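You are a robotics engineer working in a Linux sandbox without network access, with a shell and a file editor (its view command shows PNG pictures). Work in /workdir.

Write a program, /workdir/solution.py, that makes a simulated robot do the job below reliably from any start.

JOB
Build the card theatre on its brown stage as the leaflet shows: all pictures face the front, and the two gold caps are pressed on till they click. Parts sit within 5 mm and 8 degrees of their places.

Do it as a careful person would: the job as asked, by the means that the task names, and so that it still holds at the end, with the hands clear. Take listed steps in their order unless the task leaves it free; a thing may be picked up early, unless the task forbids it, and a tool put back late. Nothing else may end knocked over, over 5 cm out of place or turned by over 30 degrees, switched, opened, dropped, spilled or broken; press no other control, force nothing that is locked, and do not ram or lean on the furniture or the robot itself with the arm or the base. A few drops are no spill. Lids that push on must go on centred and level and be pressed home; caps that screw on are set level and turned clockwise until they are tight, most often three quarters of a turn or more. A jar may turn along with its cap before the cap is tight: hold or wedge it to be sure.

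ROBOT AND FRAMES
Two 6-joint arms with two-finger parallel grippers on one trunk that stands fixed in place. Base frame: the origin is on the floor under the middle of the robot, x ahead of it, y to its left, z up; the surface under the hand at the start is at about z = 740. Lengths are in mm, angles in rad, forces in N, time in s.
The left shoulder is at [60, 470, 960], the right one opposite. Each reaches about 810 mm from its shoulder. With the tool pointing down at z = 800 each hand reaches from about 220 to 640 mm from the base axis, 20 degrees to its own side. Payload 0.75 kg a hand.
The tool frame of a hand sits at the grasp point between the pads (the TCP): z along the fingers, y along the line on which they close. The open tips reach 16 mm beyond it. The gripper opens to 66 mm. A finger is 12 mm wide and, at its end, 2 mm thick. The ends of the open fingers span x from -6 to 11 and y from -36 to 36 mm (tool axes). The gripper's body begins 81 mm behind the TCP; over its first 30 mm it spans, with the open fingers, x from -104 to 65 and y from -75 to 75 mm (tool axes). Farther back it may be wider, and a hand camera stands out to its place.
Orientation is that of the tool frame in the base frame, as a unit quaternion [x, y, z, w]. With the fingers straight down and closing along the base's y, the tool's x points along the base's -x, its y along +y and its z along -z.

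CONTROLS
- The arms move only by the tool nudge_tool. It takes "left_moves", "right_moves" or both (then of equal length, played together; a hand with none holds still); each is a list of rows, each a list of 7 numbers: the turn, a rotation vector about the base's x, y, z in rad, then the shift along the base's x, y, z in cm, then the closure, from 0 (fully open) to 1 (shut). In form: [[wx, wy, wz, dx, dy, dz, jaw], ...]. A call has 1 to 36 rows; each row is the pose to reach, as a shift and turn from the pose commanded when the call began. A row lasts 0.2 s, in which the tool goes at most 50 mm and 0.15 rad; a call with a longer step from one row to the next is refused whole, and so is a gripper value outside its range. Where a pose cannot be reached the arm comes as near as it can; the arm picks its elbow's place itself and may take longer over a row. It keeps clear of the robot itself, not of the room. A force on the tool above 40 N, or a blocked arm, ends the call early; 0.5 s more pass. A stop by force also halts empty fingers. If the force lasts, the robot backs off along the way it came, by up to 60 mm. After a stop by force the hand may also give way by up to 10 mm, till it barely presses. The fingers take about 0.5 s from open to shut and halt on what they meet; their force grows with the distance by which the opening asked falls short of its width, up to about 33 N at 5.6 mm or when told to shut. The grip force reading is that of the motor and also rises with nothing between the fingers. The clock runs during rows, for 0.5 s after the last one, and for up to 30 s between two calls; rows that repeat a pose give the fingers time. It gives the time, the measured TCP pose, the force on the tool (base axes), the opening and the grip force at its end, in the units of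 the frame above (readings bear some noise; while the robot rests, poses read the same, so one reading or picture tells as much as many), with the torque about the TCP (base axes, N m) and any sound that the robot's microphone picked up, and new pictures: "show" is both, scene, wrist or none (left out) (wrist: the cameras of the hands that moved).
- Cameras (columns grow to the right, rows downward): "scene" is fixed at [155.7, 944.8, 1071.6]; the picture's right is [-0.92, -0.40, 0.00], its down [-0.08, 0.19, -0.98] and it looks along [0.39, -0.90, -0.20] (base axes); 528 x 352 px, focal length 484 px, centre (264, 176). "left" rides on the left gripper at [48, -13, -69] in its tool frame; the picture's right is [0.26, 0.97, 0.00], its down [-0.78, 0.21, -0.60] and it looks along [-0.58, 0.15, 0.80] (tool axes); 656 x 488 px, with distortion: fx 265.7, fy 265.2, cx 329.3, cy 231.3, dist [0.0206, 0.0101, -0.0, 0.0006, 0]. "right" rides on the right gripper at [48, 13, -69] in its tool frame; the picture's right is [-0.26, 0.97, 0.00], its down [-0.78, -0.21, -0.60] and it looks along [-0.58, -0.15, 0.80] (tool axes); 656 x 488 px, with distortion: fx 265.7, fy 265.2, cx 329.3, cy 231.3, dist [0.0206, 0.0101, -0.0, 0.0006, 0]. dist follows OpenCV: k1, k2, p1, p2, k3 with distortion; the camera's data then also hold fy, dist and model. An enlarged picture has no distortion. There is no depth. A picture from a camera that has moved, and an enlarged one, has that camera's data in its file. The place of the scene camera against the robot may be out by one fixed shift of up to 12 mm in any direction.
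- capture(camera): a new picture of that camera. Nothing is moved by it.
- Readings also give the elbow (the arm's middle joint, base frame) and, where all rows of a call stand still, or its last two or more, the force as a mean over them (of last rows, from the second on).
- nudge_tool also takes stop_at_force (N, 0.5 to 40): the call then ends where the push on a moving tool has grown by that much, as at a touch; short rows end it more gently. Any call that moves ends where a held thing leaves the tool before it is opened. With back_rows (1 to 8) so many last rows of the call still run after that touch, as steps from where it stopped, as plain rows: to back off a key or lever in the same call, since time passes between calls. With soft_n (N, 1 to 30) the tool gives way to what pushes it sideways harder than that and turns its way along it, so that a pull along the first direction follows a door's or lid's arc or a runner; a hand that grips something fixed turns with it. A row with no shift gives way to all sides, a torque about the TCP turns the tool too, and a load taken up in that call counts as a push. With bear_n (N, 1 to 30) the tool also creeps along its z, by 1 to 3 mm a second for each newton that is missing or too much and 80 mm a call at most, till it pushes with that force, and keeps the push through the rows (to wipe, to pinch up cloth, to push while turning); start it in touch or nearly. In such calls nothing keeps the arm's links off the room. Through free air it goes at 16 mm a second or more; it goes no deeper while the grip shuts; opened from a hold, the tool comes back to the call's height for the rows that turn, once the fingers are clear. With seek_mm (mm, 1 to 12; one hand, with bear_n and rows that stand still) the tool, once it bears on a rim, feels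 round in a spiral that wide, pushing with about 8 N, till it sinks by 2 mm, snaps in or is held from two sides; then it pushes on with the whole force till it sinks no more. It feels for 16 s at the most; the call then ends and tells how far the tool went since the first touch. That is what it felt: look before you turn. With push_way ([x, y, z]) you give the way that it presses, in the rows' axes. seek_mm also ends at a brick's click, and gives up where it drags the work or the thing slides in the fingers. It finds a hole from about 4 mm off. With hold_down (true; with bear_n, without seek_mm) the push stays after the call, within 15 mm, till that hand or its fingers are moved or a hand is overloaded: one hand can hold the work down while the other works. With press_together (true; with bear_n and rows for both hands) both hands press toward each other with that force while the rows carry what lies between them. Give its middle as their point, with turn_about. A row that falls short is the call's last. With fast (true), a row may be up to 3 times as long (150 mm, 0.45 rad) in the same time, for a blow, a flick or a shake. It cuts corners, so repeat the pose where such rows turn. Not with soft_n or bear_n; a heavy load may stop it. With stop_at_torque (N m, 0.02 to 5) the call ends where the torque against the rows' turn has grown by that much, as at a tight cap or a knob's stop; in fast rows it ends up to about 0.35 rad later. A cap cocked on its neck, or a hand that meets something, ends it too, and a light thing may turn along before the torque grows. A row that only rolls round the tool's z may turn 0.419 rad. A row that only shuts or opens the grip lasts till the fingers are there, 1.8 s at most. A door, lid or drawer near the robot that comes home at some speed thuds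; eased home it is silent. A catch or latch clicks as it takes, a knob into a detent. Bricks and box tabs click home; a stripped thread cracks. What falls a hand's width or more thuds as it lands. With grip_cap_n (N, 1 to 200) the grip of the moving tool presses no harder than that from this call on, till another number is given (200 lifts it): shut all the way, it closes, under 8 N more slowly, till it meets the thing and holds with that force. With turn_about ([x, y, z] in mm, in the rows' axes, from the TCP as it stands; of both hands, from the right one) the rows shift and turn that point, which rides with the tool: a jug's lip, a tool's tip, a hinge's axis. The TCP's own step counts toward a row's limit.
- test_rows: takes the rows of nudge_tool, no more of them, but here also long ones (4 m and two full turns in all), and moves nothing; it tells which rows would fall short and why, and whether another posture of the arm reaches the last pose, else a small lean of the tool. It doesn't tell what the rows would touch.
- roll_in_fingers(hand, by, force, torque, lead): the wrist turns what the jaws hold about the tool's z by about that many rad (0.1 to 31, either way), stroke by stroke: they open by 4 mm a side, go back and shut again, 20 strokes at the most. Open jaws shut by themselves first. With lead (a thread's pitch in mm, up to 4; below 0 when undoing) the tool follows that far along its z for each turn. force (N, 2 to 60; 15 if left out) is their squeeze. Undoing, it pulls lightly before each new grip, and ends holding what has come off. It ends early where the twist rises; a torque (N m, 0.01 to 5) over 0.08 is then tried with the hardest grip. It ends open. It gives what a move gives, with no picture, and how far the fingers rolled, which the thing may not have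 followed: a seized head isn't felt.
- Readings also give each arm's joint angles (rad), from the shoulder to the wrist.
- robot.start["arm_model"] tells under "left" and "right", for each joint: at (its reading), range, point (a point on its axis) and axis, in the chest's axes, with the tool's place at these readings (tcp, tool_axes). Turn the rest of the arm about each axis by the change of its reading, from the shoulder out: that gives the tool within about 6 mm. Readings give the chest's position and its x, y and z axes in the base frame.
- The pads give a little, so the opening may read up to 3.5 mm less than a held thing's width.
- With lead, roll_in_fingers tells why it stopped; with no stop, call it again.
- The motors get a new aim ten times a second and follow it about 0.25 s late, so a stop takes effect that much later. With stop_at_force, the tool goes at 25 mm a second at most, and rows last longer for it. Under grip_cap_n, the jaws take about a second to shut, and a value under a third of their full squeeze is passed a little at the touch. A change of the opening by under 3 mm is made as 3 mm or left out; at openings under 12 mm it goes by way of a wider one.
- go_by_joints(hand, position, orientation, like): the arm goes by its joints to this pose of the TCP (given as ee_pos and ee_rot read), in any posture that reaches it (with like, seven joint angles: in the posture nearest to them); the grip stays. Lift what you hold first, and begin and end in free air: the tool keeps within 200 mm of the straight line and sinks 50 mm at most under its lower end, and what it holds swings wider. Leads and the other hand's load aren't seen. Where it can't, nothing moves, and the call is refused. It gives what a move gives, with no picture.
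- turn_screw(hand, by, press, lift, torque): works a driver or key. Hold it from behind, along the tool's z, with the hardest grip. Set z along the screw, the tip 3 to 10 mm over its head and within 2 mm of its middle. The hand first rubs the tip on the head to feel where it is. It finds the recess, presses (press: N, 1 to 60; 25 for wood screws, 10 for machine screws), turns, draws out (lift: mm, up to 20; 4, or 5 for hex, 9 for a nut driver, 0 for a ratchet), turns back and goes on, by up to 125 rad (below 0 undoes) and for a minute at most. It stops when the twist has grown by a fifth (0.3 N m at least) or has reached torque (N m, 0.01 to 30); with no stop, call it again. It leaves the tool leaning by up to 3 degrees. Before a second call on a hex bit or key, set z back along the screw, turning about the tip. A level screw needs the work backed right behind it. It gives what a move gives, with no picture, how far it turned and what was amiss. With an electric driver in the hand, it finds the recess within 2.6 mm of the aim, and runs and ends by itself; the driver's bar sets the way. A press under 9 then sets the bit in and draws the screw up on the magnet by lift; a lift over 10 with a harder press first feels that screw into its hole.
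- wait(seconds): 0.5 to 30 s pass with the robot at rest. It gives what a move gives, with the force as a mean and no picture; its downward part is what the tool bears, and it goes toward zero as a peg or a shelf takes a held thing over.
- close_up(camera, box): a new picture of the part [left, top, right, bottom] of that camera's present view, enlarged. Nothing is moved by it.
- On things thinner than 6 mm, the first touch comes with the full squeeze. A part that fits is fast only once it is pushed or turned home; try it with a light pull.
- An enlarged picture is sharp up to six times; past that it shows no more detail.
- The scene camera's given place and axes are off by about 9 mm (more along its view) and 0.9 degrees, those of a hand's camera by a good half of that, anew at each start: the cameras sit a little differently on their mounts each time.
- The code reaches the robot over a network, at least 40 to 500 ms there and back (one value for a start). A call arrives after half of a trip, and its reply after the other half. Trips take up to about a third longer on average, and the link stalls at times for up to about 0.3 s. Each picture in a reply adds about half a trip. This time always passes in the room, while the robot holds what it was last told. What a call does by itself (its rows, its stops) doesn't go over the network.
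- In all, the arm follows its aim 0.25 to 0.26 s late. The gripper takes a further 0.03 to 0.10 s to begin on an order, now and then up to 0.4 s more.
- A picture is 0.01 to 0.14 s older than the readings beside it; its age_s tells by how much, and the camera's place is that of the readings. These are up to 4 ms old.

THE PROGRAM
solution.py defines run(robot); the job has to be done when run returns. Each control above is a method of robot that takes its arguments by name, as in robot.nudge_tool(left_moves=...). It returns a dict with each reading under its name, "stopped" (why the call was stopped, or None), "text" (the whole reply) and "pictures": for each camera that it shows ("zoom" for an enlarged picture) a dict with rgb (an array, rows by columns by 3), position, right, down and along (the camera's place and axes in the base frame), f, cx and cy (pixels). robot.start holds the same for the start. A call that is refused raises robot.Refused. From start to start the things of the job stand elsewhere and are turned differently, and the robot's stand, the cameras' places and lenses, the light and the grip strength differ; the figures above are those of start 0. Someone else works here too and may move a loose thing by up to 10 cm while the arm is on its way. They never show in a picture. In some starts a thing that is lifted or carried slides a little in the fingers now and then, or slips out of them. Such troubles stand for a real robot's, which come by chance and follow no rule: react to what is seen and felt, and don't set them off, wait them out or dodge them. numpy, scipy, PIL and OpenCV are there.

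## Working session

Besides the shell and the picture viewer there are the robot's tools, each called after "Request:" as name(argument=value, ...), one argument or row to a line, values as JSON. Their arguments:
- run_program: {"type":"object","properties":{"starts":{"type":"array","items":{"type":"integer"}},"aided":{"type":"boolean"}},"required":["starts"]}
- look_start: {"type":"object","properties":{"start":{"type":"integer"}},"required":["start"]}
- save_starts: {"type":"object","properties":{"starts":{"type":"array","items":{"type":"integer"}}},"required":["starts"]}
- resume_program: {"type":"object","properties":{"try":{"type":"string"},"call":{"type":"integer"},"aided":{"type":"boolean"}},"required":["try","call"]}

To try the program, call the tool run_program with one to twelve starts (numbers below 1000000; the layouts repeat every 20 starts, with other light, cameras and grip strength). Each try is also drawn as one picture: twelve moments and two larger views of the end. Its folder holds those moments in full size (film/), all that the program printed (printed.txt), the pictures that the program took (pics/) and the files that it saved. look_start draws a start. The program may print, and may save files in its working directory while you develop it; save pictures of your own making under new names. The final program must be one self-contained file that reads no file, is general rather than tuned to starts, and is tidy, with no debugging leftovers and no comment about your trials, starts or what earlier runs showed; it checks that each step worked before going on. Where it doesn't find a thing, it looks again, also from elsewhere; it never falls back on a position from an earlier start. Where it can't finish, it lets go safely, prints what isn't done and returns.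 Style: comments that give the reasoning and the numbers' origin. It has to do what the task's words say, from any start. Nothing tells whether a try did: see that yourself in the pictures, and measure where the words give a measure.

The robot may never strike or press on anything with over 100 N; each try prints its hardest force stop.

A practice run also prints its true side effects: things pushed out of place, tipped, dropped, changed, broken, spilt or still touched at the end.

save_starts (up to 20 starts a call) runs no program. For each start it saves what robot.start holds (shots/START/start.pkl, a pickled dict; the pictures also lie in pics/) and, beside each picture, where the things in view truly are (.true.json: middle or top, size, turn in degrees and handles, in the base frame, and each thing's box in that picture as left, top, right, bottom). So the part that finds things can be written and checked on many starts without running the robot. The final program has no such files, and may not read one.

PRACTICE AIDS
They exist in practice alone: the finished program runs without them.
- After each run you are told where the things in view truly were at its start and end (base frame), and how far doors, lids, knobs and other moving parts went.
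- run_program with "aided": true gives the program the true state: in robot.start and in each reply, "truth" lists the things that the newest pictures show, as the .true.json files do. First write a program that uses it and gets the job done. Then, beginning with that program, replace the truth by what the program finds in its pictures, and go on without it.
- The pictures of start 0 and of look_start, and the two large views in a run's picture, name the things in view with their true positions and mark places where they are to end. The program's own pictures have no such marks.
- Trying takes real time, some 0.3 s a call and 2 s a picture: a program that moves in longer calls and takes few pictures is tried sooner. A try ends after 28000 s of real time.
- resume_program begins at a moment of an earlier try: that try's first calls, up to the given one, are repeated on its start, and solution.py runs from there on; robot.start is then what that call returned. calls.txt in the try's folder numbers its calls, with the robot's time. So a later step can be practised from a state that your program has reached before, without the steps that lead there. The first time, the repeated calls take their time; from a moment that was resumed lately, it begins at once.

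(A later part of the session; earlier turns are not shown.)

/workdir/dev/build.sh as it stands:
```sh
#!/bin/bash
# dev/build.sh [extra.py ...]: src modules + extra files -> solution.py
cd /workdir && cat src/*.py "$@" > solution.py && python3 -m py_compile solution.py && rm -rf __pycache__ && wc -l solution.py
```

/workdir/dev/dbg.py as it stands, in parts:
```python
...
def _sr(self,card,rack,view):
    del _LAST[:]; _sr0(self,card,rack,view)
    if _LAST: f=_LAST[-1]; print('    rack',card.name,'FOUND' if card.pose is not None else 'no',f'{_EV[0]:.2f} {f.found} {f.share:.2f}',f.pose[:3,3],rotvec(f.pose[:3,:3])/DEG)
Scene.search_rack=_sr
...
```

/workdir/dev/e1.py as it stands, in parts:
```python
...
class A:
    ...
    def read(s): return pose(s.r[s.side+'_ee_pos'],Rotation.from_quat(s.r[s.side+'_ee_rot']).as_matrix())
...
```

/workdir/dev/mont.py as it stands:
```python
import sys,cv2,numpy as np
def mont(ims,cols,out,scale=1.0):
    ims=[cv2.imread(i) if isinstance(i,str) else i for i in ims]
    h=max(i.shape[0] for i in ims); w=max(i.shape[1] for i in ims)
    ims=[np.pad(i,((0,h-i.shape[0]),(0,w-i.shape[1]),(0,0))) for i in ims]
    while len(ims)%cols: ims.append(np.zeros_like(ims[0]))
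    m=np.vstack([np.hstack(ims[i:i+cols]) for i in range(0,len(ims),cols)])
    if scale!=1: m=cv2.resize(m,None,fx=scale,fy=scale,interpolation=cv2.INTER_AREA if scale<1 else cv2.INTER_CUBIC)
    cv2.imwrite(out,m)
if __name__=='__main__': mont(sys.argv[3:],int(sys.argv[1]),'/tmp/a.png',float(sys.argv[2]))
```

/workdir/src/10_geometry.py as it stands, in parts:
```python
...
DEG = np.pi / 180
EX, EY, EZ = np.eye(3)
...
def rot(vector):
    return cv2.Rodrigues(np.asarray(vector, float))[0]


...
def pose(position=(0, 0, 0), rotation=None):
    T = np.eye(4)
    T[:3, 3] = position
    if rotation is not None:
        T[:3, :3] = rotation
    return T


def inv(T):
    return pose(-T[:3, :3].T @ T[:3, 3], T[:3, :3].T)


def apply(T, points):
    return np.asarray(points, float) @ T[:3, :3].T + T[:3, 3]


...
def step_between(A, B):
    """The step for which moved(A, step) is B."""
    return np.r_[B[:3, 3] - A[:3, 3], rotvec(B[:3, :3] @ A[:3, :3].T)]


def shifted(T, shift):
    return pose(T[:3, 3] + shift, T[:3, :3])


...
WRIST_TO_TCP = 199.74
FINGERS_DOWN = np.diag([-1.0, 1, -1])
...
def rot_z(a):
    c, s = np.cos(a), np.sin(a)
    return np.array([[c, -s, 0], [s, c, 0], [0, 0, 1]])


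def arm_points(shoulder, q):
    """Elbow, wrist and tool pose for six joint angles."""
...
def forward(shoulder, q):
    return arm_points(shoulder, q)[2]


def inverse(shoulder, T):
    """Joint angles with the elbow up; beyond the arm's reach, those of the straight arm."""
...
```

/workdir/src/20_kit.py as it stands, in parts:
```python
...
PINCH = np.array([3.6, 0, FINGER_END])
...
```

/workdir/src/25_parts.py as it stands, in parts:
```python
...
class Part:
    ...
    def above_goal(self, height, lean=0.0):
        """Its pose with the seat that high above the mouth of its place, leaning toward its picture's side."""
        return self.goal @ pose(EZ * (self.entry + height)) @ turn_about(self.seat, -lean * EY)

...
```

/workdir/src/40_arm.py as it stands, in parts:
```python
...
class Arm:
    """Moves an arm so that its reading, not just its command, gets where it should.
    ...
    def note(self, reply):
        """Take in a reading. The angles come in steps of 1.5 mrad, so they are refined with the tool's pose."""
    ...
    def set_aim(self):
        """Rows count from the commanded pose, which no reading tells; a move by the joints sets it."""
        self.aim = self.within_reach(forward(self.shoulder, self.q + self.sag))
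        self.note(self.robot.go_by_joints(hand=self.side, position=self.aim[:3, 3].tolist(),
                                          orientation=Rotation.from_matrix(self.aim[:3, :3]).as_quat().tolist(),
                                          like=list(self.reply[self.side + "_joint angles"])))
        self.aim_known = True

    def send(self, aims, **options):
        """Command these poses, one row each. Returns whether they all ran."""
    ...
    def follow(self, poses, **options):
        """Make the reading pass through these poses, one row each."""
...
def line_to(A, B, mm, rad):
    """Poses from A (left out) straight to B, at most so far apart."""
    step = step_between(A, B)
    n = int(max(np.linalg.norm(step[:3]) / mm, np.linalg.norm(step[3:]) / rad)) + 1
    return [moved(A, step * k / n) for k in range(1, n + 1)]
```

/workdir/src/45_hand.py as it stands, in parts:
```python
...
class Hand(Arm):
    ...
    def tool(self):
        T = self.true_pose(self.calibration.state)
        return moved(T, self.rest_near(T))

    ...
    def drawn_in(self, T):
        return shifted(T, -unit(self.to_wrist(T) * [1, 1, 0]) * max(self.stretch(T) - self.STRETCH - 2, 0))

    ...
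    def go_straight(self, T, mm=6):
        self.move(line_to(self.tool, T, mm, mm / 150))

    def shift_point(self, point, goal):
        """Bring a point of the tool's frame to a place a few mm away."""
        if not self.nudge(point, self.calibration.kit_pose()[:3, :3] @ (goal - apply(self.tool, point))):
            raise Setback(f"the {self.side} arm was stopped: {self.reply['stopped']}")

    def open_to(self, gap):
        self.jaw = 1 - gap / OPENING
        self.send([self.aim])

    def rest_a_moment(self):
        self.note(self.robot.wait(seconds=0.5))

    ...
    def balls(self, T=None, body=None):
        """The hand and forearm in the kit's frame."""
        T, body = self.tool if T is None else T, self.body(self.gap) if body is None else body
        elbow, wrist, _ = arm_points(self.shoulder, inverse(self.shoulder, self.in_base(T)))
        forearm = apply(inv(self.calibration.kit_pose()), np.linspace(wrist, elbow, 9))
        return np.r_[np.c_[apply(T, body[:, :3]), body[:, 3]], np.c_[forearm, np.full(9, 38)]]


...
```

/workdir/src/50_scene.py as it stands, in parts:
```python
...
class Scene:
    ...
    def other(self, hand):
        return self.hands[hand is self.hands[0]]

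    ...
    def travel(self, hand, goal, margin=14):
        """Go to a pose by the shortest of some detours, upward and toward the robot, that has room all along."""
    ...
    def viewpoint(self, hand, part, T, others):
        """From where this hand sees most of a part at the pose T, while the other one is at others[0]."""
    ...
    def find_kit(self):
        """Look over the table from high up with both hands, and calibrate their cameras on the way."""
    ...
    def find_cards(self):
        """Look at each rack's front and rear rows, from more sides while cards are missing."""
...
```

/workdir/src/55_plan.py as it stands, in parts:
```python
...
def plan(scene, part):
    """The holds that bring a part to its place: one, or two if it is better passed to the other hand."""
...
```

View /tmp/a.png

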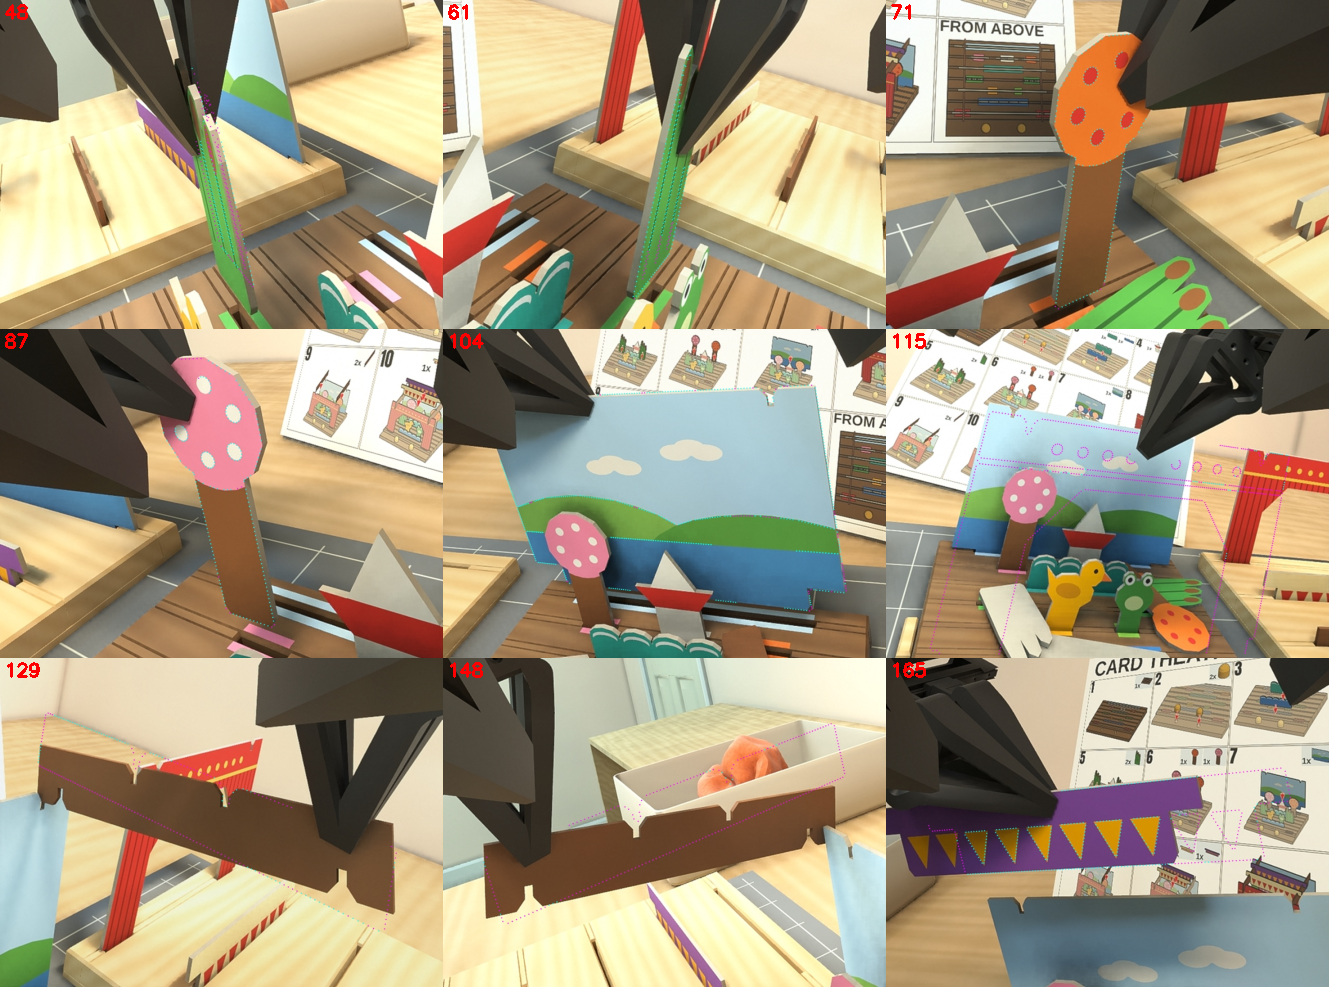

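```bash
cd /workdir && grep "rack.*\(purple\|arch\|cream\)" runs/019_start6/printed.txt; cat >> dev/dbg.py <<'E'
_LOG=[]; _TAG=['']; _T0=time.time()
_send1=Arm.send
def _send2(self,aims,**o):
    d=dict(side=self.side,aim0=self.aim,q0=self.q,sag=self.sag.copy(),aims=np.array(aims),tag=_TAG[0],shoulder=self.shoulder,w0=time.time()-_T0)
    ok=_send1(self,aims,**o); r=self.reply
    d.update(aim=self.aim,q=self.q,t=r['t'],F=r[self.side+'_wrist_force'],M=r[self.side+'_moment'],w1=time.time()-_T0); _LOG.append(d)
    return ok
Arm.send=_send2
_fol0=Arm.follow
def _fol(self,poses,**o):
    ok=_fol0(self,poses,**o); _LOG[-1]['want']=np.array(poses); return ok
Arm.follow=_fol
_set0=Arm.set_aim
def _set(self):
    d=dict(side=self.side,aim0=self.aim,q0=self.q,sag=self.sag.copy(),aims=[],tag='set',shoulder=self.shoulder,w0=time.time()-_T0); _set0(self); r=self.reply
    d.update(aim=self.aim,q=self.q,t=r['t'],F=r[self.side+'_wrist_force'],M=r[self.side+'_moment'],w1=time.time()-_T0); _LOG.append(d)
Arm.set_aim=_set
def savelog(): pickle.dump(_LOG,open('log.pkl','wb'))
E
cat > dev/e7.py <<'E'
def run(robot):
    sc=Scene(robot); sc.find_kit(); sc.find_cards()
    r=robot.capture(camera='left'); print([k for k in r])
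    for n,part in enumerate(sc.parts[2:14]):
      try:
        hold=plan(sc,part)[0]; hand,grip,lean=hold.hand,hold.grip,hold.lean; viewer=sc.other(hand)
        g=inv(part.pose)@hold.taking
        backed=lambda mm: part.pose@g@pose(-mm*EZ)
        hand.rest_a_moment()
        _TAG[0]='look'; sc.travel(hand,shifted(backed(60),-25*EX))
        _TAG[0]='open'; hand.open_to(part.opening)
        if n>=8: hand.set_aim()
        others=[hand.balls(T) for T in (hold.placing,hand.tool,hold.taking,shifted(hold.placing,60*EZ))]
        viewer.rest_a_moment()
        _TAG[0]='view'; sc.travel(viewer,sc.viewpoint(viewer,part,part.above_goal(3,lean),others))
        hand.rest_a_moment()
        _TAG[0]='pre'; sc.travel(hand,backed(50))
        _TAG[0]='lift'; hand.go_straight(hand.drawn_in(shifted(hand.tool,26*EZ)),4)
        _TAG[0]='hover'; sc.travel(hand,hand.drawn_in(shifted(hold.placing,25*EZ)))
        _TAG[0]='down'; hand.go_straight(shifted(hold.placing,8*EZ),4)
        for z in (8,8,2,-6): _TAG[0]='nudge'; hand.shift_point(PINCH,apply(hold.placing,PINCH)+z*EZ); _LOG[-1]['miss']=apply(hand.tool,PINCH)-apply(hold.placing,PINCH)-z*EZ
        _TAG[0]='back'; hand.go_straight(hand.drawn_in(hand.tool@pose(-35*EZ)),6)
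      except Exception as e:
        print('SETBACK',part.name,e)
    savelog()
E
dev/build.sh dev/dbg.py dev/e7.py; sed -i 's/^    if _LAST: f=_LAST\[-1\]; print/    if _LAST and (card.pose is not None or _LAST[-1].share>.5): f=_LAST[-1]; print/' dev/dbg.py
```

```text
    rack arch no 0.00 8 0.03 [ 55.  265.2   4. ] [-0.  -1.8 -0. ]
    rack purple bunting FOUND 0.60 70 0.95 [ 55.  236.6   4.3] [ 0.2  0.1 -0.1]
    rack arch FOUND 0.51 296 1.00 [ 110.  -271.8    4.3] [-0.2  2.6  0. ]
    rack cream bunting FOUND 0.31 72 0.91 [  55.1 -235.8    4.2] [-0. -1. -0.]
1456 solution.py
```

Request:
run_program(
  starts=[6,15],
)

```text
start 6: the program ran to its end; ended at 415 s after 202 calls; force stops 0; side effects: none; picture: runs/020_start6/film.png
truly, at the start (base frame, mm): blue waves card middle [390.0, 302.0, 775.0], turned -90.0 degrees; teal waves card middle [390.0, -227.0, 779.0], turned -90.0 degrees; duck figure middle [390.0, 189.0, 790.0], turned -90.0 degrees; frog figure middle [390.0, -307.0, 787.0], turned -90.0 degrees; boat figure middle [390.0, -367.0, 797.0], turned -90.0 degrees; reeds card middle [445.0, 197.0, 800.0], turned -90.0 degrees; reeds card middle [445.0, -227.0, 800.0], turned -90.0 degrees; blossom tree middle [443.0, 297.0, 808.0], turned -90.0 degrees; autumn tree middle [443.0, -327.0, 808.0], turned -90.0 degrees; backdrop middle [608.0, 257.0, 827.0], turned -90.0 degrees; curtain arch middle [613.0, -287.0, 827.0], turned -90.0 degrees; roof rail middle [500.0, 257.0, 773.0], turned -90.0 degrees; roof rail middle [500.0, -287.0, 773.0], turned -90.0 degrees; purple bunting card middle [555.0, 257.0, 779.0], turned -90.0 degrees; cream bunting card middle [555.0, -287.0, 779.0], turned -90.0 degrees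; footlight cap middle [375.0, 69.0, 765.0], turned -90.0 degrees
truly, at the end (base frame, mm): blue waves card middle [390.0, 302.0, 775.0], turned -90.0 degrees; teal waves card middle [390.0, -227.0, 779.0], turned -90.0 degrees; duck figure middle [390.0, 189.0, 790.0], turned -90.0 degrees; frog figure middle [390.0, -307.0, 787.0], turned -90.0 degrees; reeds card middle [445.0, 197.0, 800.0], turned -90.0 degrees; reeds card middle [445.0, -227.0, 800.0], turned -90.0 degrees; blossom tree middle [443.0, 297.0, 808.0], turned -90.0 degrees; autumn tree middle [443.0, -327.0, 808.0], turned -90.0 degrees; backdrop middle [608.0, 257.0, 827.0], turned -90.0 degrees; curtain arch middle [613.0, -287.0, 827.0], turned -90.0 degrees; roof rail middle [500.0, 257.0, 773.0], turned -90.0 degrees; roof rail middle [500.0, -287.0, 773.0], turned -90.0 degrees; purple bunting card middle [555.0, 257.0, 779.0], turned -90.0 degrees; cream bunting card middle [555.0, -287.0, 779.0], turned -90.0 degrees; footlight cap middle [375.0, 69.0, 765.0], turned -90.0 degrees; footlight cap middle [375.0, -99.0, 765.0], turned -90.0 degrees
    loc l OK f266 n1 972 0.83 [  5.  -23.5  -0.6   2.2  -1.1   0.3] 
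    loc r OK f266 n1 1084 0.86 [ 1.1 11.   0.6  1.1  1.7 -0.5] 
    loc l OK f266 n1 608 0.77 [-0.6  0.4 -0.4 -0.1 -0.4  0.1] 
    rack left rail no 0.61 37 0.67 [  0.  272.3   4.3] [0.  3.5 0. ]
    rack left reeds FOUND 0.40 143 0.93 [-55.  212.    4.1] [ 0.1  0.4 -0. ]
    rack blossom tree FOUND 0.85 122 0.95 [-55.  312.2   4.1] [-0.1 -1.4  0.1]
    rack duck FOUND 0.58 72 0.92 [-110.   206.7    4. ] [ 0.1 -0.1  0.1]
    rack blue waves FOUND 0.18 81 0.84 [-110.1  317.8    4. ] [ 0.1  0.8 -0. ]
    rack teal waves no 0.09 8 0.15 [  0.  248.5   3.9] [-0.  -3.1  0. ]
    rack backdrop FOUND 0.49 187 1.00 [110.1 273.8   4.3] [ 0.2  0.6 -0.1]
    rack arch no 0.00 16 0.05 [  0.  286.8   4. ] [ 0.  -0.2 -0. ]
    rack purple bunting FOUND 0.60 78 0.95 [ 55.1 236.6   4.3] [ 0.2 -0.1 -0.1]
    rack cream bunting no 0.09 26 0.32 [ -0. 276.   4.] [ 0.   1.8 -0. ]
    rack boat no 0.14 4 0.17 [ -0.  180.3   4. ] [-0.  -1.6 -0. ]
    rack frog no 0.12 9 0.13 [ 55.  320.9   4. ] [ 0.  -1.1  0. ]
    rack right reeds no 0.03 0 0.00 [  0.  214.4   4. ] [0.  1.7 0. ]
    rack autumn tree no 0.08 3 1.00 [ -0.  205.3   4. ] [-0.  0. -0.]
    rack right rail no 0.61 33 0.94 [  0.  272.3   4.3] [ 0.   3.5 -0. ]
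    loc r OK f266 n2 665 0.78 [-3.6 -0.9 -1.1 -0.2  0.2 -0. ] 
    rack right rail FOUND 0.60 48 0.69 [   0.  -271.6    4.2] [-0.   3.3 -0. ]
    rack right reeds FOUND 0.38 159 0.94 [ -55.  -211.5    4.1] [-0.1  0.5 -0. ]
    rack autumn tree FOUND 0.74 117 0.97 [ -55.  -311.7    4.1] [ 0.  -1.5 -0. ]
    rack frog FOUND 0.63 67 0.88 [-110.  -291.7    4. ] [-0.   0.2 -0. ]
    rack boat FOUND 0.47 62 0.93 [-110.  -352.1    4. ] [-0.   0.1 -0. ]
    rack teal waves FOUND 0.38 87 0.91 [-110.1 -211.4    4. ] [-0.   0.7  0.1]
    rack arch FOUND 0.53 290 1.00 [ 110.  -271.8    4.2] [-0.1  2.6  0.1]
    rack cream bunting FOUND 0.31 72 0.90 [  55.1 -235.7    4.2] [-0.  -1.2 -0. ]
    loc l OK f266 n1 298 0.75 [ 0.3  1.   0.4 -0.1 -0.   0.1] 
    rack left rail FOUND 0.81 63 0.78 [  0.  272.1   4. ] [ 0.5  1.9 -0.6]
['stopped', 'text', 'taken', 'pictures']

start 15: the program ran to its end; ended at 409 s after 204 calls; force stops 0; side effects: none; picture: runs/020_start15/film.png
truly, at the start (base frame, mm): blue waves card middle [440.0, 352.0, 775.0], turned -90.0 degrees; teal waves card middle [440.0, -177.0, 779.0], turned -90.0 degrees; duck figure middle [440.0, 239.0, 790.0], turned -90.0 degrees; frog figure middle [440.0, -257.0, 787.0], turned -90.0 degrees; boat figure middle [440.0, -317.0, 797.0], turned -90.0 degrees; reeds card middle [495.0, 247.0, 800.0], turned -90.0 degrees; reeds card middle [495.0, -177.0, 800.0], turned -90.0 degrees; blossom tree middle [493.0, 347.0, 808.0], turned -90.0 degrees; autumn tree middle [493.0, -277.0, 808.0], turned -90.0 degrees; backdrop middle [658.0, 307.0, 827.0], turned -90.0 degrees; curtain arch middle [663.0, -237.0, 827.0], turned -90.0 degrees; roof rail middle [550.0, 307.0, 773.0], turned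 -90.0 degrees; roof rail middle [550.0, -237.0, 773.0], turned -90.0 degrees; purple bunting card middle [605.0, 307.0, 779.0], turned -90.0 degrees; cream bunting card middle [605.0, -237.0, 779.0], turned -90.0 degrees; footlight cap middle [425.0, 119.0, 765.0], turned -90.0 degrees
truly, at the end (base frame, mm): blue waves card middle [440.0, 352.0, 775.0], turned -90.0 degrees; teal waves card middle [440.0, -177.0, 779.0], turned -90.0 degrees; duck figure middle [440.0, 239.0, 790.0], turned -90.0 degrees; frog figure middle [440.0, -257.0, 787.0], turned -90.0 degrees; boat figure middle [443.0, -287.0, 775.0], turned 155.0 degrees; reeds card middle [495.0, 247.0, 800.0], turned -90.0 degrees; reeds card middle [495.0, -177.0, 800.0], turned -90.0 degrees; blossom tree middle [493.0, 347.0, 808.0], turned -90.0 degrees; autumn tree middle [493.0, -277.0, 808.0], turned -90.0 degrees; backdrop middle [658.0, 307.0, 827.0], turned -90.0 degrees; curtain arch middle [663.0, -237.0, 827.0], turned -90.0 degrees; roof rail middle [550.0, 307.0, 773.0], turned -90.0 degrees; roof rail middle [550.0, -237.0, 773.0], turned -90.0 degrees; purple bunting card middle [605.0, 307.0, 779.0], turned -90.0 degrees; cream bunting card middle [605.0, -237.0, 779.0], turned -90.0 degrees; footlight cap middle [425.0, 119.0, 765.0], turned -90.0 degrees
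tumn tree no 0.06 5 0.06 [-55.  181.8   4. ] [ 0.   1.6 -0. ]
    rack right rail no 0.03 3 0.04 [-110.  295.    4.] [ 0.   1.5 -0. ]
    loc r OK f266 n1 522 0.75 [-1.8 -2.6 -0.9 -0.2  0.  -0. ] 
    rack right rail no 0.52 26 0.59 [   0.  -271.6    4.2] [-0.   3.4  0. ]
    rack right reeds FOUND 0.40 141 0.93 [ -54.9 -211.4    4. ] [-0.1  0.8  0. ]
    rack autumn tree FOUND 0.68 127 0.98 [ -55.  -311.6    4.1] [ 0.  -1.4  0. ]
    rack frog FOUND 0.60 66 0.81 [-110.  -291.5    4. ] [-0.   0.1 -0. ]
    rack boat FOUND 0.43 57 0.90 [-109.9 -352.1    4. ] [-0.1  0.1  0. ]
    rack blue waves no 0.18 10 0.16 [ 110. -272.    4.] [-0.  -1.8  0. ]
    rack teal waves FOUND 0.38 86 0.90 [-110.1 -211.2    4. ] [-0.   0.5  0. ]
    rack arch FOUND 0.40 257 1.00 [ 109.9 -272.1    4.5] [-0.2  3.2  0. ]
    rack cream bunting FOUND 0.25 62 0.81 [  55.1 -254.     4.3] [-0.1 -0.5  0.1]
    loc l OK f266 n1 305 0.78 [ 0.4  0.5  0.1 -0.1  0.  -0. ] 
    rack blue waves no 0.15 14 0.25 [-110.   320.4    4. ] [ 0.   1.7 -0. ]
    rack right rail no 0.02 4 0.10 [-110.   303.9    4. ] [ 0.   2.2 -0.1]
    loc r OK f266 n1 334 0.74 [ 0.3 -1.9  0.8  0.1  0.2  0.1] 
    rack right rail FOUND 0.84 65 0.74 [   0.  -271.9    4. ] [-0.5  2.1  0.6]
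    loc l OK f266 n1 457 0.71 [ 0.3  1.1  0.2  0.1 -0.1 -0. ] 
    rack blue waves no 0.10 60 0.61 [-110.2  317.7    4. ] [-0.   0.4  0. ]
    loc r OK f266 n1 511 0.77 [ 0.7 -0.6  0.7  0.1  0.1 -0.1] 
    loc l OK f266 n1 445 0.88 [-0.1  0.6  1.1  0.  -0.1  0. ] 
    rack blue waves no 0.00 0 0.00 [-110.  267.    4.] [ 0.  -1.7  0. ]
    loc r OK f266 n1 526 0.88 [-0.4 -0.5  0.9 -0.  -0.1 -0.1] 
    loc l OK f266 n13 302 0.65 [ 0.5  0.2 -0.9 -0.1 -0.1  0. ] 1
    rack blue waves no 0.13 59 0.60 [-110.1  317.2    3.9] [-0.  -0.1  0. ]
    loc r OK f266 n1 317 0.70 [ 0.4 -0.4 -0.9  0.1 -0.1  0.1] 
    loc l OK f266 n1 489 0.73 [ 0.1 -0.2  0.6  0.1 -0.1 -0. ] 
    rack blue waves no 0.10 57 0.62 [-110.   317.5    4. ] [ 0.   0.1 -0. ]
    loc r OK f266 n1 547 0.77 [-0.   0.5  0.7 -0.1 -0.   0.1] 
    loc l OK f266 n1 551 0.88 [-0.2 -0.1  0.3  0.1  0.  -0. ] 
    rack blue waves no 0.00 0 0.00 [-110.  267.    4.] [ 0.  -1.7  0. ]
    loc r OK f266 n1 665 0.90 [ 0.  -0.3  0.4  0.1  0.1  0. ] 
['stopped', 'text', 'taken', 'pictures']
SETBACK blue waves matmul: Input operand 0 does not have enough dimensions (has 0, gufunc core with signature (n?,k),(k,m?)->(n?,m?) requires 1)
SETBACK right rail no hand can bring the right rail to its place
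```

```bash
cd /workdir; python3 - <<'E'
exec(open('dev/lib.py').read())
np.set_printoptions(precision=1,suppress=True,linewidth=200)
L=pickle.load(open('runs/020_start6/log.pkl','rb'))
print(L[-1]['w1'],sum(d['w1']-d['w0'] for d in L))
for d in L:
    if d['side']!='right': continue
    T=forward(d['shoulder'],d['q']); lag=inverse(d['shoulder'],d['aim'])-d['q']
    e=step_between(d['want'][-1],T)[:3] if 'want' in d else d.get('miss',np.zeros(3))
    print(f"{d['t']:.0f} {d['tag']:5s} n{len(d['aims']):2d}",e,'lag',np.round(lag*1000).astype(int),'sag',np.round(d['sag']*1000).astype(int))
    if d['t']>200: break
E
```

```text
335.57431721687317 237.20085334777832
2 set   n 0 [0. 0. 0.] lag [  0 -21 -11   3   0  -1] sag [  0 -22 -10   0  -2   0]
6       n 5 [-2.3 -0.1  5.3] lag [-10 -21  -4  -1  -2 -14] sag [  0 -22 -10   0  -2   0]
21       n 7 [ 1.5  0.4 -0.9] lag [ -3  -2   2 -10  -1  12] sag [ -5 -11 -12   1   0  -9]
43 view  n 9 [-2.  -1.8 -7.1] lag [ -6  -6 -20  -4   0  -4] sag [  0 -11  -6  -8   2   8]
72 look  n19 [ 1.7 -2.6 -0. ] lag [ 0 -4  0 11 -3 -7] sag [ -1 -18 -12  -3   2  -3]
74 open  n 1 [0. 0. 0.] lag [ 0 -5  0  6 -5  0] sag [ -1 -18  -8   8   0  -3]
82 pre   n 2 [-0.8 -0.8 -0.7] lag [  5  -1 -22   3   8   5] sag [ -1 -18  -8   8   0  -3]
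84 lift  n 7 [0.9 1.5 4.3] lag [  4 -23 -18   0   2   7] sag [ -1 -16 -14   5   5   1]
89 hover n18 [ -2.8  -0.9 -12.5] lag [  3 -14  -4   5  -4  -6] sag [ -1 -11 -11   2   1   3]
90 down  n 2 [ 1.1 -1.8 -1.3] lag [ -2 -20  -8   2   0   3] sag [ -2 -24 -11   3  -1  -1]
92 nudge n 3 [-0.  -0.5  0.4] lag [  8 -16 -21  -3   1  13] sag [  1 -24 -15   1   2   5]
93 nudge n 1 [0.1 0.1 0.4] lag [  8 -24  -5  -1  -5   9] sag [  3 -24 -14  -1  -1   8]
94 nudge n 3 [1.5 1.5 3.7] lag [  7 -20   7   3  -7  -2] sag [  3 -24 -13  -1  -2   8]
96 nudge n 4 [-3.  -0.6 -5. ] lag [ -5 -15 -13   1   2   2] sag [  3 -24  -1   1  -4   2]
98 back  n 6 [-1.3 -1.1 -5. ] lag [ -6 -40  -4   9   0  -7] sag [  0 -17 -15   0   2   5]
109 look  n32 [ 4.3 -0.3  6.4] lag [ -7 -21   2   1   5  -5] sag [ -1 -25 -12   6  -1  -3]
110 open  n 1 [0. 0. 0.] lag [ -7 -19   0   2   5  -5] sag [ -2 -11  -6   3   2  -1]
115 pre   n 1 [-3.3  0.6 -0.3] lag [  3   8 -25   5  -2   7] sag [ -2 -11  -6   3   2  -1]
118 lift  n 7 [3.1 0.  1.1] lag [  3 -27 -13   0   0   9] sag [ -2  -7 -17   3   1   2]
124 hover n23 [ -1.   -1.2 -12.6] lag [  3 -17 -13   3   1   2] sag [ -2 -12  -8   2  -2   5]
125 down  n 2 [-0.  -0.2 -3.6] lag [  2 -49   8  12  -6  -8] sag [ -2 -26  -6   4  -2   0]
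126 nudge n 2 [-1.3 -0.4 -1.4] lag [ -7 -34 -14  11  -1  -7] sag [ -2 -34   0  10  -3  -3]
127 nudge n 2 [ 0.7 -0.7  0.2] lag [ -6 -21 -12  11  -8  -8] sag [ -2 -34  -6  10  -3  -3]
129 nudge n 2 [ 1.4 -0.6  1.6] lag [  5 -38   5  12  -7  -8] sag [ -2 -34  -5   9  -5  -3]
130 nudge n 3 [-0.3  0.4  0.4] lag [  4 -33   4  13  -7  -9] sag [  0 -32  -3  10  -4  -4]
132 back  n 6 [-0.2  0.2  0.3] lag [ -5 -44   0   5   2  -3] sag [ -1 -31  -4  10  -4  -5]
140 look  n21 [ 0.5 -0.7  3.3] lag [-3  0 -4  6  0 -4] sag [  0 -30  -7   5  -1   0]
141 open  n 1 [0. 0. 0.] lag [-4 -1 -4  5  0 -2] sag [  0 -15 -10   4   1   0]
149 pre   n 4 [-0.2 -0.9 -0.5] lag [  9  -2 -20   2   3   7] sag [  0 -15 -10   4   1   0]
151 lift  n 7 [2.1 1.4 3. ] lag [  5 -26 -13   3   2   9] sag [  4 -16 -12   4   0   3]
156 hover n19 [-4.6  1.  -8.5] lag [  5 -10  -2   5  -7   1] sag [  4 -12  -7   5   0   4]
157 down  n 3 [-0.7  0.  -2.8] lag [-6 -8 -6  6  3 -4] sag [  1 -21  -7   5  -4   4]
159 nudge n 2 [-1.5 -0.1 -1.7] lag [ -7  -8 -25   0   7   5] sag [ -1 -22 -12   4   3   0]
160 nudge n 1 [0.  0.2 0.2] lag [ -7  -7 -27  -1   9   7] sag [ -2 -22 -17   2   4   1]
161 nudge n 2 [1.2 0.5 1.6] lag [ -7  -5 -24   3   5   0] sag [ -2 -22 -19   1   6   2]
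163 nudge n 5 [ 1.  -0.4  0.3] lag [ 5 -8 -1  8 -3 -7] sag [ -2 -20 -17   1   7   2]
165 back  n 6 [ 0.2  0.6 -0.5] lag [ -5 -41   3  -1   0  -6] sag [ -1 -22  -9   5   0  -3]
176 view  n 3 [-0.7 -0.7  1.1] lag [  5 -36  -1   9  -3  -5] sag [  0 -26  -5   2  -2  -2]
205 view  n 1 [-0.2 -0.8  0.2] lag [ -4 -36 -19   1   0   4] sag [ -1 -22  -8   7   0  -1]
```

View /workdir/runs/020_start15/film.png

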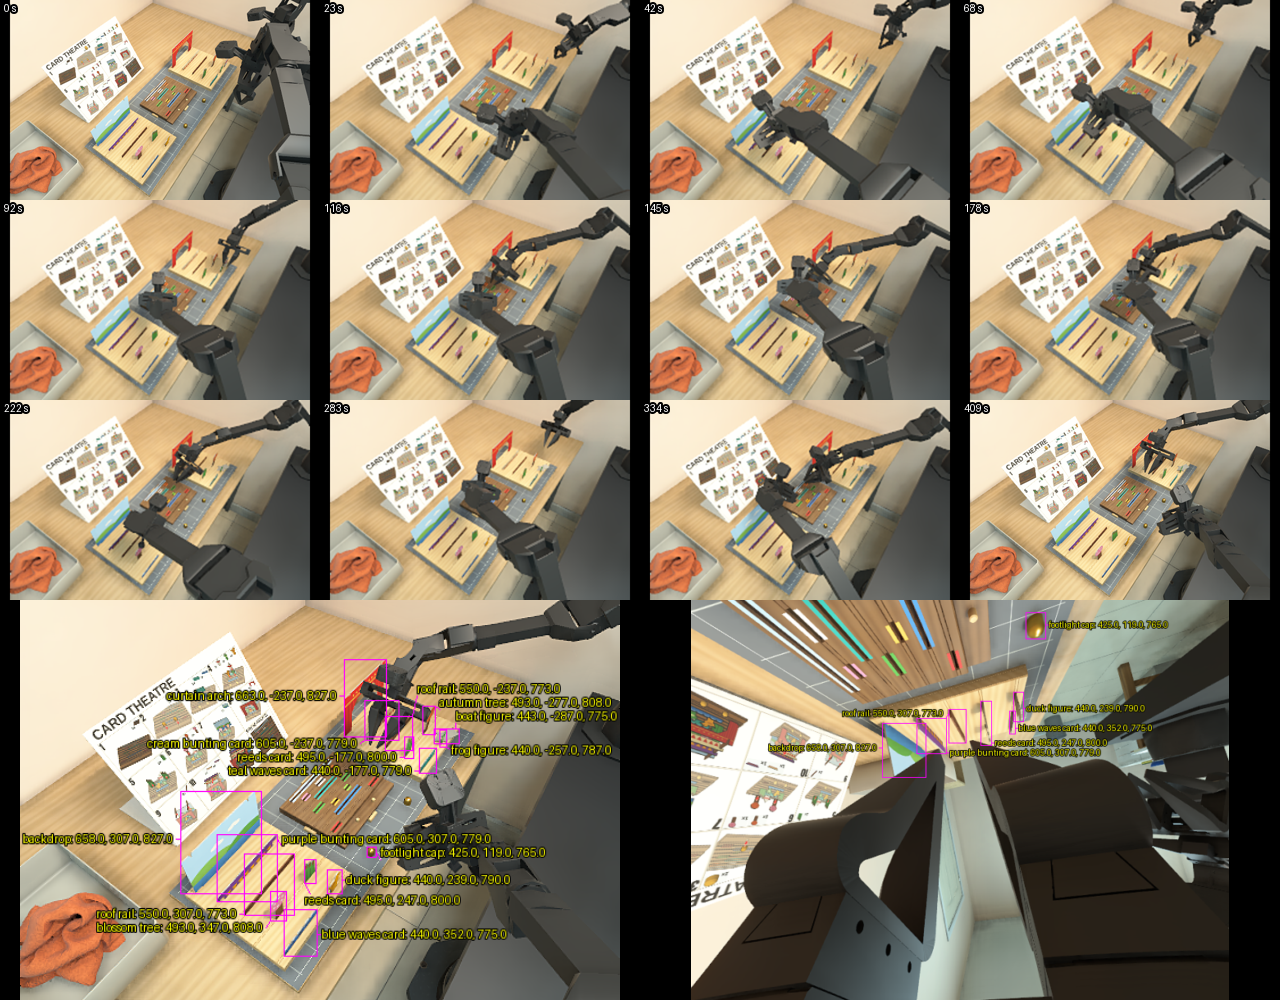

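```bash
cd /workdir && cat > dev/a4.py <<'E'
exec(open('/workdir/dev/lib.py').read())
def jac(sh,q):
    T=forward(sh,q); return np.array([step_between(T,forward(sh,q+1e-5*e))/1e-5 for e in np.eye(6)])
def table(run,side):
    L=[d for d in pickle.load(open(f'/workdir/runs/{run}/log.pkl','rb')) if d['side']==side]
    for d in L:
        sh,q=d['shoulder'],d['q']; J=jac(sh,q); d['tau']=J@np.r_[np.array(d['F'])/1000,d['M']]; d['lag']=inverse(sh,d['aim'])-q; d['J']=J
        el,wr,T=arm_points(sh,q); lev=[]
        for k in range(6):
            e2,w2,T2=arm_points(sh,q+1e-5*np.eye(6)[k]); lev.append([(e2[2]-el[2])/1e-2,(w2[2]-wr[2])/1e-2,(T2[2,3]-T[2,3])/1e-2])
        d['lev']=np.array(lev)
    return L
E
rm -f /tmp/a.png; python3 - <<'E'
exec(open('/workdir/dev/a4.py').read())
for run in ('020_start6','020_start15'):
  for side in ('left','right'):
    L=table(run,side); print(run,side,len(L))
    for j in range(6):
        y=np.array([d['lag'][j] for d in L])*1000; tau=np.array([d['tau'][j] for d in L]); lev=np.array([d['lev'][j] for d in L])
        A=np.c_[tau,np.ones(len(L))] if j in(0,5) else np.c_[tau,np.ones(len(L)),(lev[:,1]+lev[:,2])/2]
        c=np.linalg.lstsq(A,y,rcond=None)[0]; print('  ',j,c,'res',round((y-A@c).std(),2),'of',round(y.std(),1),'tau range',np.percentile(tau,[3,50,97]))
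E
```

```text
020_start6 left 68
   0 [0.08 1.5 ] res 4.4 of 4.4 tau range [-2.39 -0.12  2.52]
   1 [-3.18  3.33 40.03] res 11.47 of 12.7 tau range [-1.99  0.16  2.07]
   2 [-3.79 -7.99  5.62] res 8.12 of 11.1 tau range [-3.07  0.84  3.53]
   3 [  4.1    1.68 157.77] res 4.74 of 6.7 tau range [-0.45  0.08  0.67]
   4 [ 0.16  0.1  88.02] res 5.08 of 5.5 tau range [-3.39  0.04  3.24]
   5 [-69.75   0.76] res 6.37 of 8.0 tau range [-0.12  0.01  0.11]
020_start6 right 87
   0 [-0.64 -0.53] res 4.95 of 5.0 tau range [-1.6   0.12  1.83]
   1 [-2.62  2.54 39.13] res 11.77 of 12.8 tau range [-1.86 -0.21  2.08]
   2 [-3.87 -8.52  2.84] res 6.4 of 10.3 tau range [-3.07 -0.88  3.54]
   3 [  2.09  -0.84 118.77] res 4.49 of 5.4 tau range [-0.6   0.06  0.51]
   4 [ 0.33  0.09 68.53] res 4.47 of 4.8 tau range [-3.29 -0.22  2.95]
   5 [-69.11   0.28] res 4.83 of 6.5 tau range [-0.1   0.01  0.11]
020_start15 left 61
   0 [-0.42  1.16] res 5.67 of 5.7 tau range [-2.62  0.2   2.67]
   1 [-5.63  6.28 48.02] res 12.18 of 14.0 tau range [-1.6   0.27  1.88]
   2 [-3.6   1.05 38.85] res 8.61 of 10.8 tau range [-2.91  0.06  2.61]
   3 [  7.79   2.25 137.5 ] res 4.3 of 6.3 tau range [-0.44  0.02  0.58]
   4 [-0.1  -0.21 92.87] res 5.56 of 6.0 tau range [-3.28  0.17  3.08]
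   5 [-78.37  -0.88] res 5.34 of 8.1 tau range [-0.12 -0.03  0.12]
020_start15 right 80
   0 [ 0.06 -0.68] res 6.36 of 6.4 tau range [-1.78  0.09  2.65]
   1 [-3.87 -3.97 26.38] res 12.23 of 13.4 tau range [-2.46  0.18  2.44]
   2 [-3.77 -7.84  5.5 ] res 9.81 of 12.6 tau range [-2.85  0.6   3.1 ]
   3 [-0.44 -0.23 92.26] res 5.66 of 6.3 tau range [-0.68  0.06  0.55]
   4 [-0.58 -0.03 82.31] res 6.33 of 7.0 tau range [-2.86  0.06  3.25]
   5 [-83.48   1.8 ] res 5.32 of 8.0 tau range [-0.11  0.04  0.14]
```

```bash
cd /workdir && rm -f /tmp/a.png; python3 - <<'E'
exec(open('/workdir/dev/a4.py').read())
import matplotlib; matplotlib.use('Agg'); import matplotlib.pyplot as plt
fig,ax=plt.subplots(3,4,figsize=(16,10)); k=0
for run in ('020_start6','020_start15'):
  for side in ('left','right'):
    L=table(run,side); print(run,side,len(L))
    for j in range(3):
        y=np.array([d['lag'][j] for d in L])*1000; lev=np.array([d['lev'][j] for d in L])
        tau=np.array([(arm_points(d['shoulder'],d['q']+1e-5*np.eye(6)[j])[1]-arm_points(d['shoulder'],d['q'])[1])/1e-2@d['F'] for d in L])
        A=np.c_[tau,np.ones(len(L))] if j in(0,5) else np.c_[tau,np.ones(len(L)),(lev[:,1]+lev[:,2])/2]
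        c=np.linalg.lstsq(A,y,rcond=None)[0]; print('  ',j,c,'res',round((y-A@c).std(),2),'of',round(y.std(),1),'tau range',np.percentile(tau,[3,50,97]))
        dq=np.array([d['q'][j]-(inverse(d['shoulder'],d['want'][-2])[j] if 'want' in d and len(d['want'])>1 else d['q0'][j]) for d in L])
        ax[j,k].scatter(lev[:,1] if j else np.arange(len(L)),y,c=np.clip(dq/.004,-1,1),cmap='coolwarm'); ax[j,k].grid()
    k+=1
plt.tight_layout(); plt.savefig('/tmp/a.png',dpi=75)
E
```

```text
Traceback (most recent call last):
  File "<stdin>", line 2, in <module>
ModuleNotFoundError: No module named 'matplotlib'
```

View /tmp/a.png

```text
The path /tmp/a.png does not exist. Please provide a valid path.
```

```bash
cd /workdir && python3 - <<'E'
exec(open('/workdir/dev/a4.py').read())
for run in ('020_start6','020_start15'):
  for side in ('left','right'):
    L=table(run,side); print(run,side,len(L))
    for j in range(3):
        y=np.array([d['lag'][j] for d in L])*1000; lev=np.array([d['lev'][j] for d in L])
        tau=np.array([(arm_points(d['shoulder'],d['q']+1e-5*np.eye(6)[j])[1]-arm_points(d['shoulder'],d['q'])[1])/1e-2@d['F'] for d in L])
        A=np.c_[tau,np.ones(len(L))] if j in(0,5) else np.c_[tau,np.ones(len(L)),(lev[:,1]+lev[:,2])/2]
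        c=np.linalg.lstsq(A,y,rcond=None)[0]; s=f'{j} wrist {c} res {(y-A@c).std():.1f} of {y.std():.1f}'
        dq=np.array([d['q'][j]-d['q0'][j] for d in L]); ok=np.array([d['tag'] in('nudge','down','back','lift','pre') for d in L])&(np.abs(dq)>.003)
        A=np.c_[np.sign(dq),A[:,1:]][ok]; c=np.linalg.lstsq(A,y[ok],rcond=None)[0]; print(s,'| dir',c,f'res {(y[ok]-A@c).std():.1f}',ok.sum())
L=table('020_start6','right')
np.set_printoptions(precision=2)
for d in L[14:28]: print(d['tag'],np.round((d['q']-d['q0'])*1000).astype(int),np.round(d['lag']*1000).astype(int),d['F'],d['M'],d['tau'])
E
```

```text
020_start6 left 68
0 wrist [-5.94  1.31] res 4.0 of 4.4 | dir [4.7  0.32] res 1.0 19
1 wrist [-7.65  5.03 43.77] res 4.0 of 12.7 | dir [12.29  6.01 53.58] res 3.4 27
2 wrist [-10.13   2.92  39.56] res 7.8 of 11.1 | dir [  7.15 -13.11 -12.53] res 6.5 34
020_start6 right 87
0 wrist [-8.81 -0.02] res 3.9 of 5.0 | dir [4.87 0.24] res 1.4 20
1 wrist [-8.61  6.06 46.51] res 4.1 of 12.8 | dir [13.91  6.17 54.82] res 3.3 31
2 wrist [-9.35 -6.35 10.45] res 6.7 of 10.3 | dir [  9.39 -10.48  -1.56] res 5.6 50
020_start15 left 61
0 wrist [-10.53   1.16] res 4.7 of 5.7 | dir [ 6.25 -0.02] res 1.2 11
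1 wrist [-7.91  4.3  42.13] res 4.2 of 14.0 | dir [13.75 -2.24 36.7 ] res 3.3 19
2 wrist [-9.01  3.13 42.  ] res 9.1 of 10.8 | dir [  4.99 -20.42 -32.52] res 8.9 30
020_start15 right 80
0 wrist [-7.2  -0.14] res 4.8 of 6.4 | dir [7.93 1.66] res 4.5 17
1 wrist [-7.4   1.11 37.56] res 5.8 of 13.4 | dir [ 11.42 -10.86  20.31] res 8.6 37
2 wrist [-10.21   1.98  37.65] res 9.3 of 12.6 | dir [  6.89 -21.95 -40.46] res 9.3 43
back [ -25 -103  118    2   10  -23] [ -6 -40  -4   9   0  -7] [14.1, 10.5, -3.1] [0.0, -0.01, -0.11] [-0.91 -0.3  -3.05  0.23 -3.24  0.09]
look [ -796  -882  1467   268   -13 -1124] [ -7 -21   2   1   5  -5] [6.1, 0.3, -2.8] [-0.02, -0.04, -0.17] [-0.43  0.27 -1.71  0.59 -1.25  0.11]
open [ 0 -1  1 -1  0  0] [ -7 -19   0   2   5  -5] [7.0, 0.5, -3.1] [-0.04, -0.05, -0.17] [-0.42  0.28 -1.98  0.68 -1.42  0.1 ]
pre [ 34  93 -72  12  -8  24] [  3   8 -25   5  -2   7] [-5.7, 1.8, 1.4] [0.01, 0.05, 0.17] [ 1.12  0.19  2.02 -0.44  1.29 -0.1 ]
lift [  1 -59 -33 -29  65  66] [  3 -27 -13   0   0   9] [-1.6, -0.2, -4.5] [-0.01, -0.11, -0.01] [ 0.03  1.37  1.32 -0.59 -0.17 -0.06]
hover [  743   941 -1576  -147    -4  1020] [  3 -17 -13   3   1   2] [-15.6, -9.9, 0.1] [0.07, -0.05, 0.02] [ 1.83  1.78  3.28 -0.14  3.4  -0.04]
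down [  1   3  24  10 -33 -31] [  2 -49   8  12  -6  -8] [18.2, 10.6, -2.8] [-0.15, 0.09, -0.05] [-2.66 -0.34 -2.83 -0.22 -3.71  0.09]
nudge [ 0 -1 -6  0 12 -1] [ -7 -34 -14  11  -1  -7] [1.4, 0.7, -1.9] [-0.06, -0.05, -0.07] [-0.33  1.08  0.39 -0.27 -0.25  0.02]
nudge [-3  1 -5  3 -1 -6] [ -6 -21 -12  11  -8  -8] [-11.6, -6.4, 0.3] [-0.11, 0.08, 0.0] [ 1.83  1.36  2.49 -0.05  2.59  0.05]
nudge [  1  -2  19   0 -22   0] [  5 -38   5  12  -7  -8] [13.6, 8.0, -0.8] [-0.08, 0.05, -0.01] [-1.9  -1.16 -2.65  0.01 -2.85  0.04]
nudge [  3  -1  34  10 -31 -21] [  4 -33   4  13  -7  -9] [12.4, 7.0, -0.6] [-0.08, 0.07, 0.02] [-1.88 -1.23 -2.55  0.03 -2.55  0.02]
back [ -33 -121  151   25   -5  -54] [ -5 -44   0   5   2  -3] [15.8, 10.8, -1.8] [-0.09, 0.03, -0.04] [-1.17 -0.57 -3.28  0.31 -3.37  0.05]
look [-560 -814 1510  241 -112 -959] [-3  0 -4  6  0 -4] [0.2, 0.4, 3.1] [0.02, 0.1, 0.04] [ 0.14 -0.84 -0.55  0.29  0.34  0.03]
open [ 0  1  0  1 -1 -2] [-4 -1 -4  5  0 -2] [1.6, 1.0, 3.7] [0.02, 0.1, 0.05] [ 0.16 -1.15 -1.19  0.53  0.23  0.02]
```

```bash
cd /workdir && wc dev/e[1-4].py; cat dev/e3.py | cut -c1-220 | head -40; python3 - <<'E'
exec(open('/workdir/dev/a4.py').read())
for run in ('020_start6','020_start15'):
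  for side in ('left','right'):
    L=table(run,side); N=[d for d in L if d['tag']=='nudge']
    M=np.array([d['miss'] for d in N]).reshape(-1,4,3); print(run,side,np.sqrt((M**2).mean(0)).ravel())
E
```

```text
  34   99 2007 dev/e1.py
  19   55 1123 dev/e2.py
  18   43 1001 dev/e3.py
  24   76 1670 dev/e4.py
  95  273 5801 total
import pickle
def run(robot):
    rng=np.random.default_rng(1); a=Arm(robot,'left'); a.jaw=.8; a.set_aim(); L=[]
    for trial in range(24):
        th=rng.uniform(10,45)*DEG; R=rot(-th*EX)@rot_z(90*DEG)@FINGERS_DOWN; d=[530,575,597][trial%3]
        T=pose((300,rng.uniform(70,140),1000),R)
        while np.linalg.norm(T[:3,3]-WRIST_TO_TCP*T[:3,2]-a.shoulder)<d: T[0,3]+=1
        pt=PINCH+R.T@[0,0,-55]; mode=trial//3%2; F=apply(T,pt)
        if trial==0: a.follow(line_to(a.pose,shifted(T,[-30,0,15]),30,.12))
        a.follow(line_to(a.pose,shifted(T,[-3,2,6]),30,.1))
        rec=[]
        for h in (-8,-12,-12.5,-13,-13.5,-17,-21,-26):
            G=shifted(T,[0,0,h])
            if mode==0 or h>-12.2: a.follow(line_to(a.pose,G,3,.02))
            else: a.nudge(pt,apply(G,pt)-apply(a.pose,pt))
            rec.append((apply(a.pose,pt)-apply(G,pt),step_between(G,a.pose)[3:],a.q,inverse(a.shoulder,a.aim),a.sag.copy()))
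        L.append((d,mode,rec))
    pickle.dump(L,open('log.pkl','wb'))
020_start6 left [0.51 0.9  1.87 0.49 0.39 0.95 0.21 0.67 1.65 0.7  0.58 1.2 ]
020_start6 right [0.85 1.03 1.44 0.52 0.65 0.5  1.19 0.9  2.31 1.39 0.55 2.27]
020_start15 left [1.79 1.11 3.04 0.8  0.82 1.58 0.9  0.52 1.77 1.69 1.01 3.65]
020_start15 right [0.59 1.47 2.56 0.84 0.65 1.96 0.78 0.8  1.92 1.52 0.8  2.84]
```

```bash
cd /workdir && cat > dev/e8.py <<'E'
import pickle
def run(robot):
    a=Arm(robot,'left'); a.jaw=.8; a.set_aim(); L=[]
    def gbj(q):
        a.aim=forward(a.shoulder,q)
        a.note(robot.go_by_joints(hand='left',position=a.aim[:3,3].tolist(),orientation=Rotation.from_matrix(a.aim[:3,:3]).as_quat().tolist(),like=np.insert(q*a.signs,2,0).tolist()))
    for d in (500,593):
        R=rot(-40*DEG*EX)@rot_z(-90*DEG)@FINGERS_DOWN
        T=pose((250,100,980),R)
        while np.linalg.norm(T[:3,3]-WRIST_TO_TCP*T[:3,2]-a.shoulder)<d: T[0,3]+=1
        for mode in ('gbj','row','dither','dither2'):
            a.follow(line_to(a.pose,T,30,.12))
            q=inverse(a.shoulder,T)+[0,-.02,-.01,0,0,0]
            gbj(q-.03); gbj(q)
            for k in range(16):
                q=q+np.array([.0005,.001,.002,.001,.001,.001]); A=forward(a.shoulder,q); t=a.reply['t']
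                if mode=='gbj': gbj(q)
                if mode=='row': a.send([A])
                if mode=='dither': a.send([forward(a.shoulder,q-[0,0,0,0,0,.04]),A])
                if mode=='dither2': a.send([forward(a.shoulder,q-[0,.014,.01,0,0,0]),A])
                L.append((d,mode,q,a.q,a.reply['left_wrist_force'],a.reply['left_moment'],a.reply['t']-t))
            if mode=='gbj': print(a.reply['text'][:60],a.reply['text'][-150:])
    pickle.dump(L,open('log.pkl','wb'))
E
dev/build.sh dev/e8.py
```

```text
1396 solution.py
```

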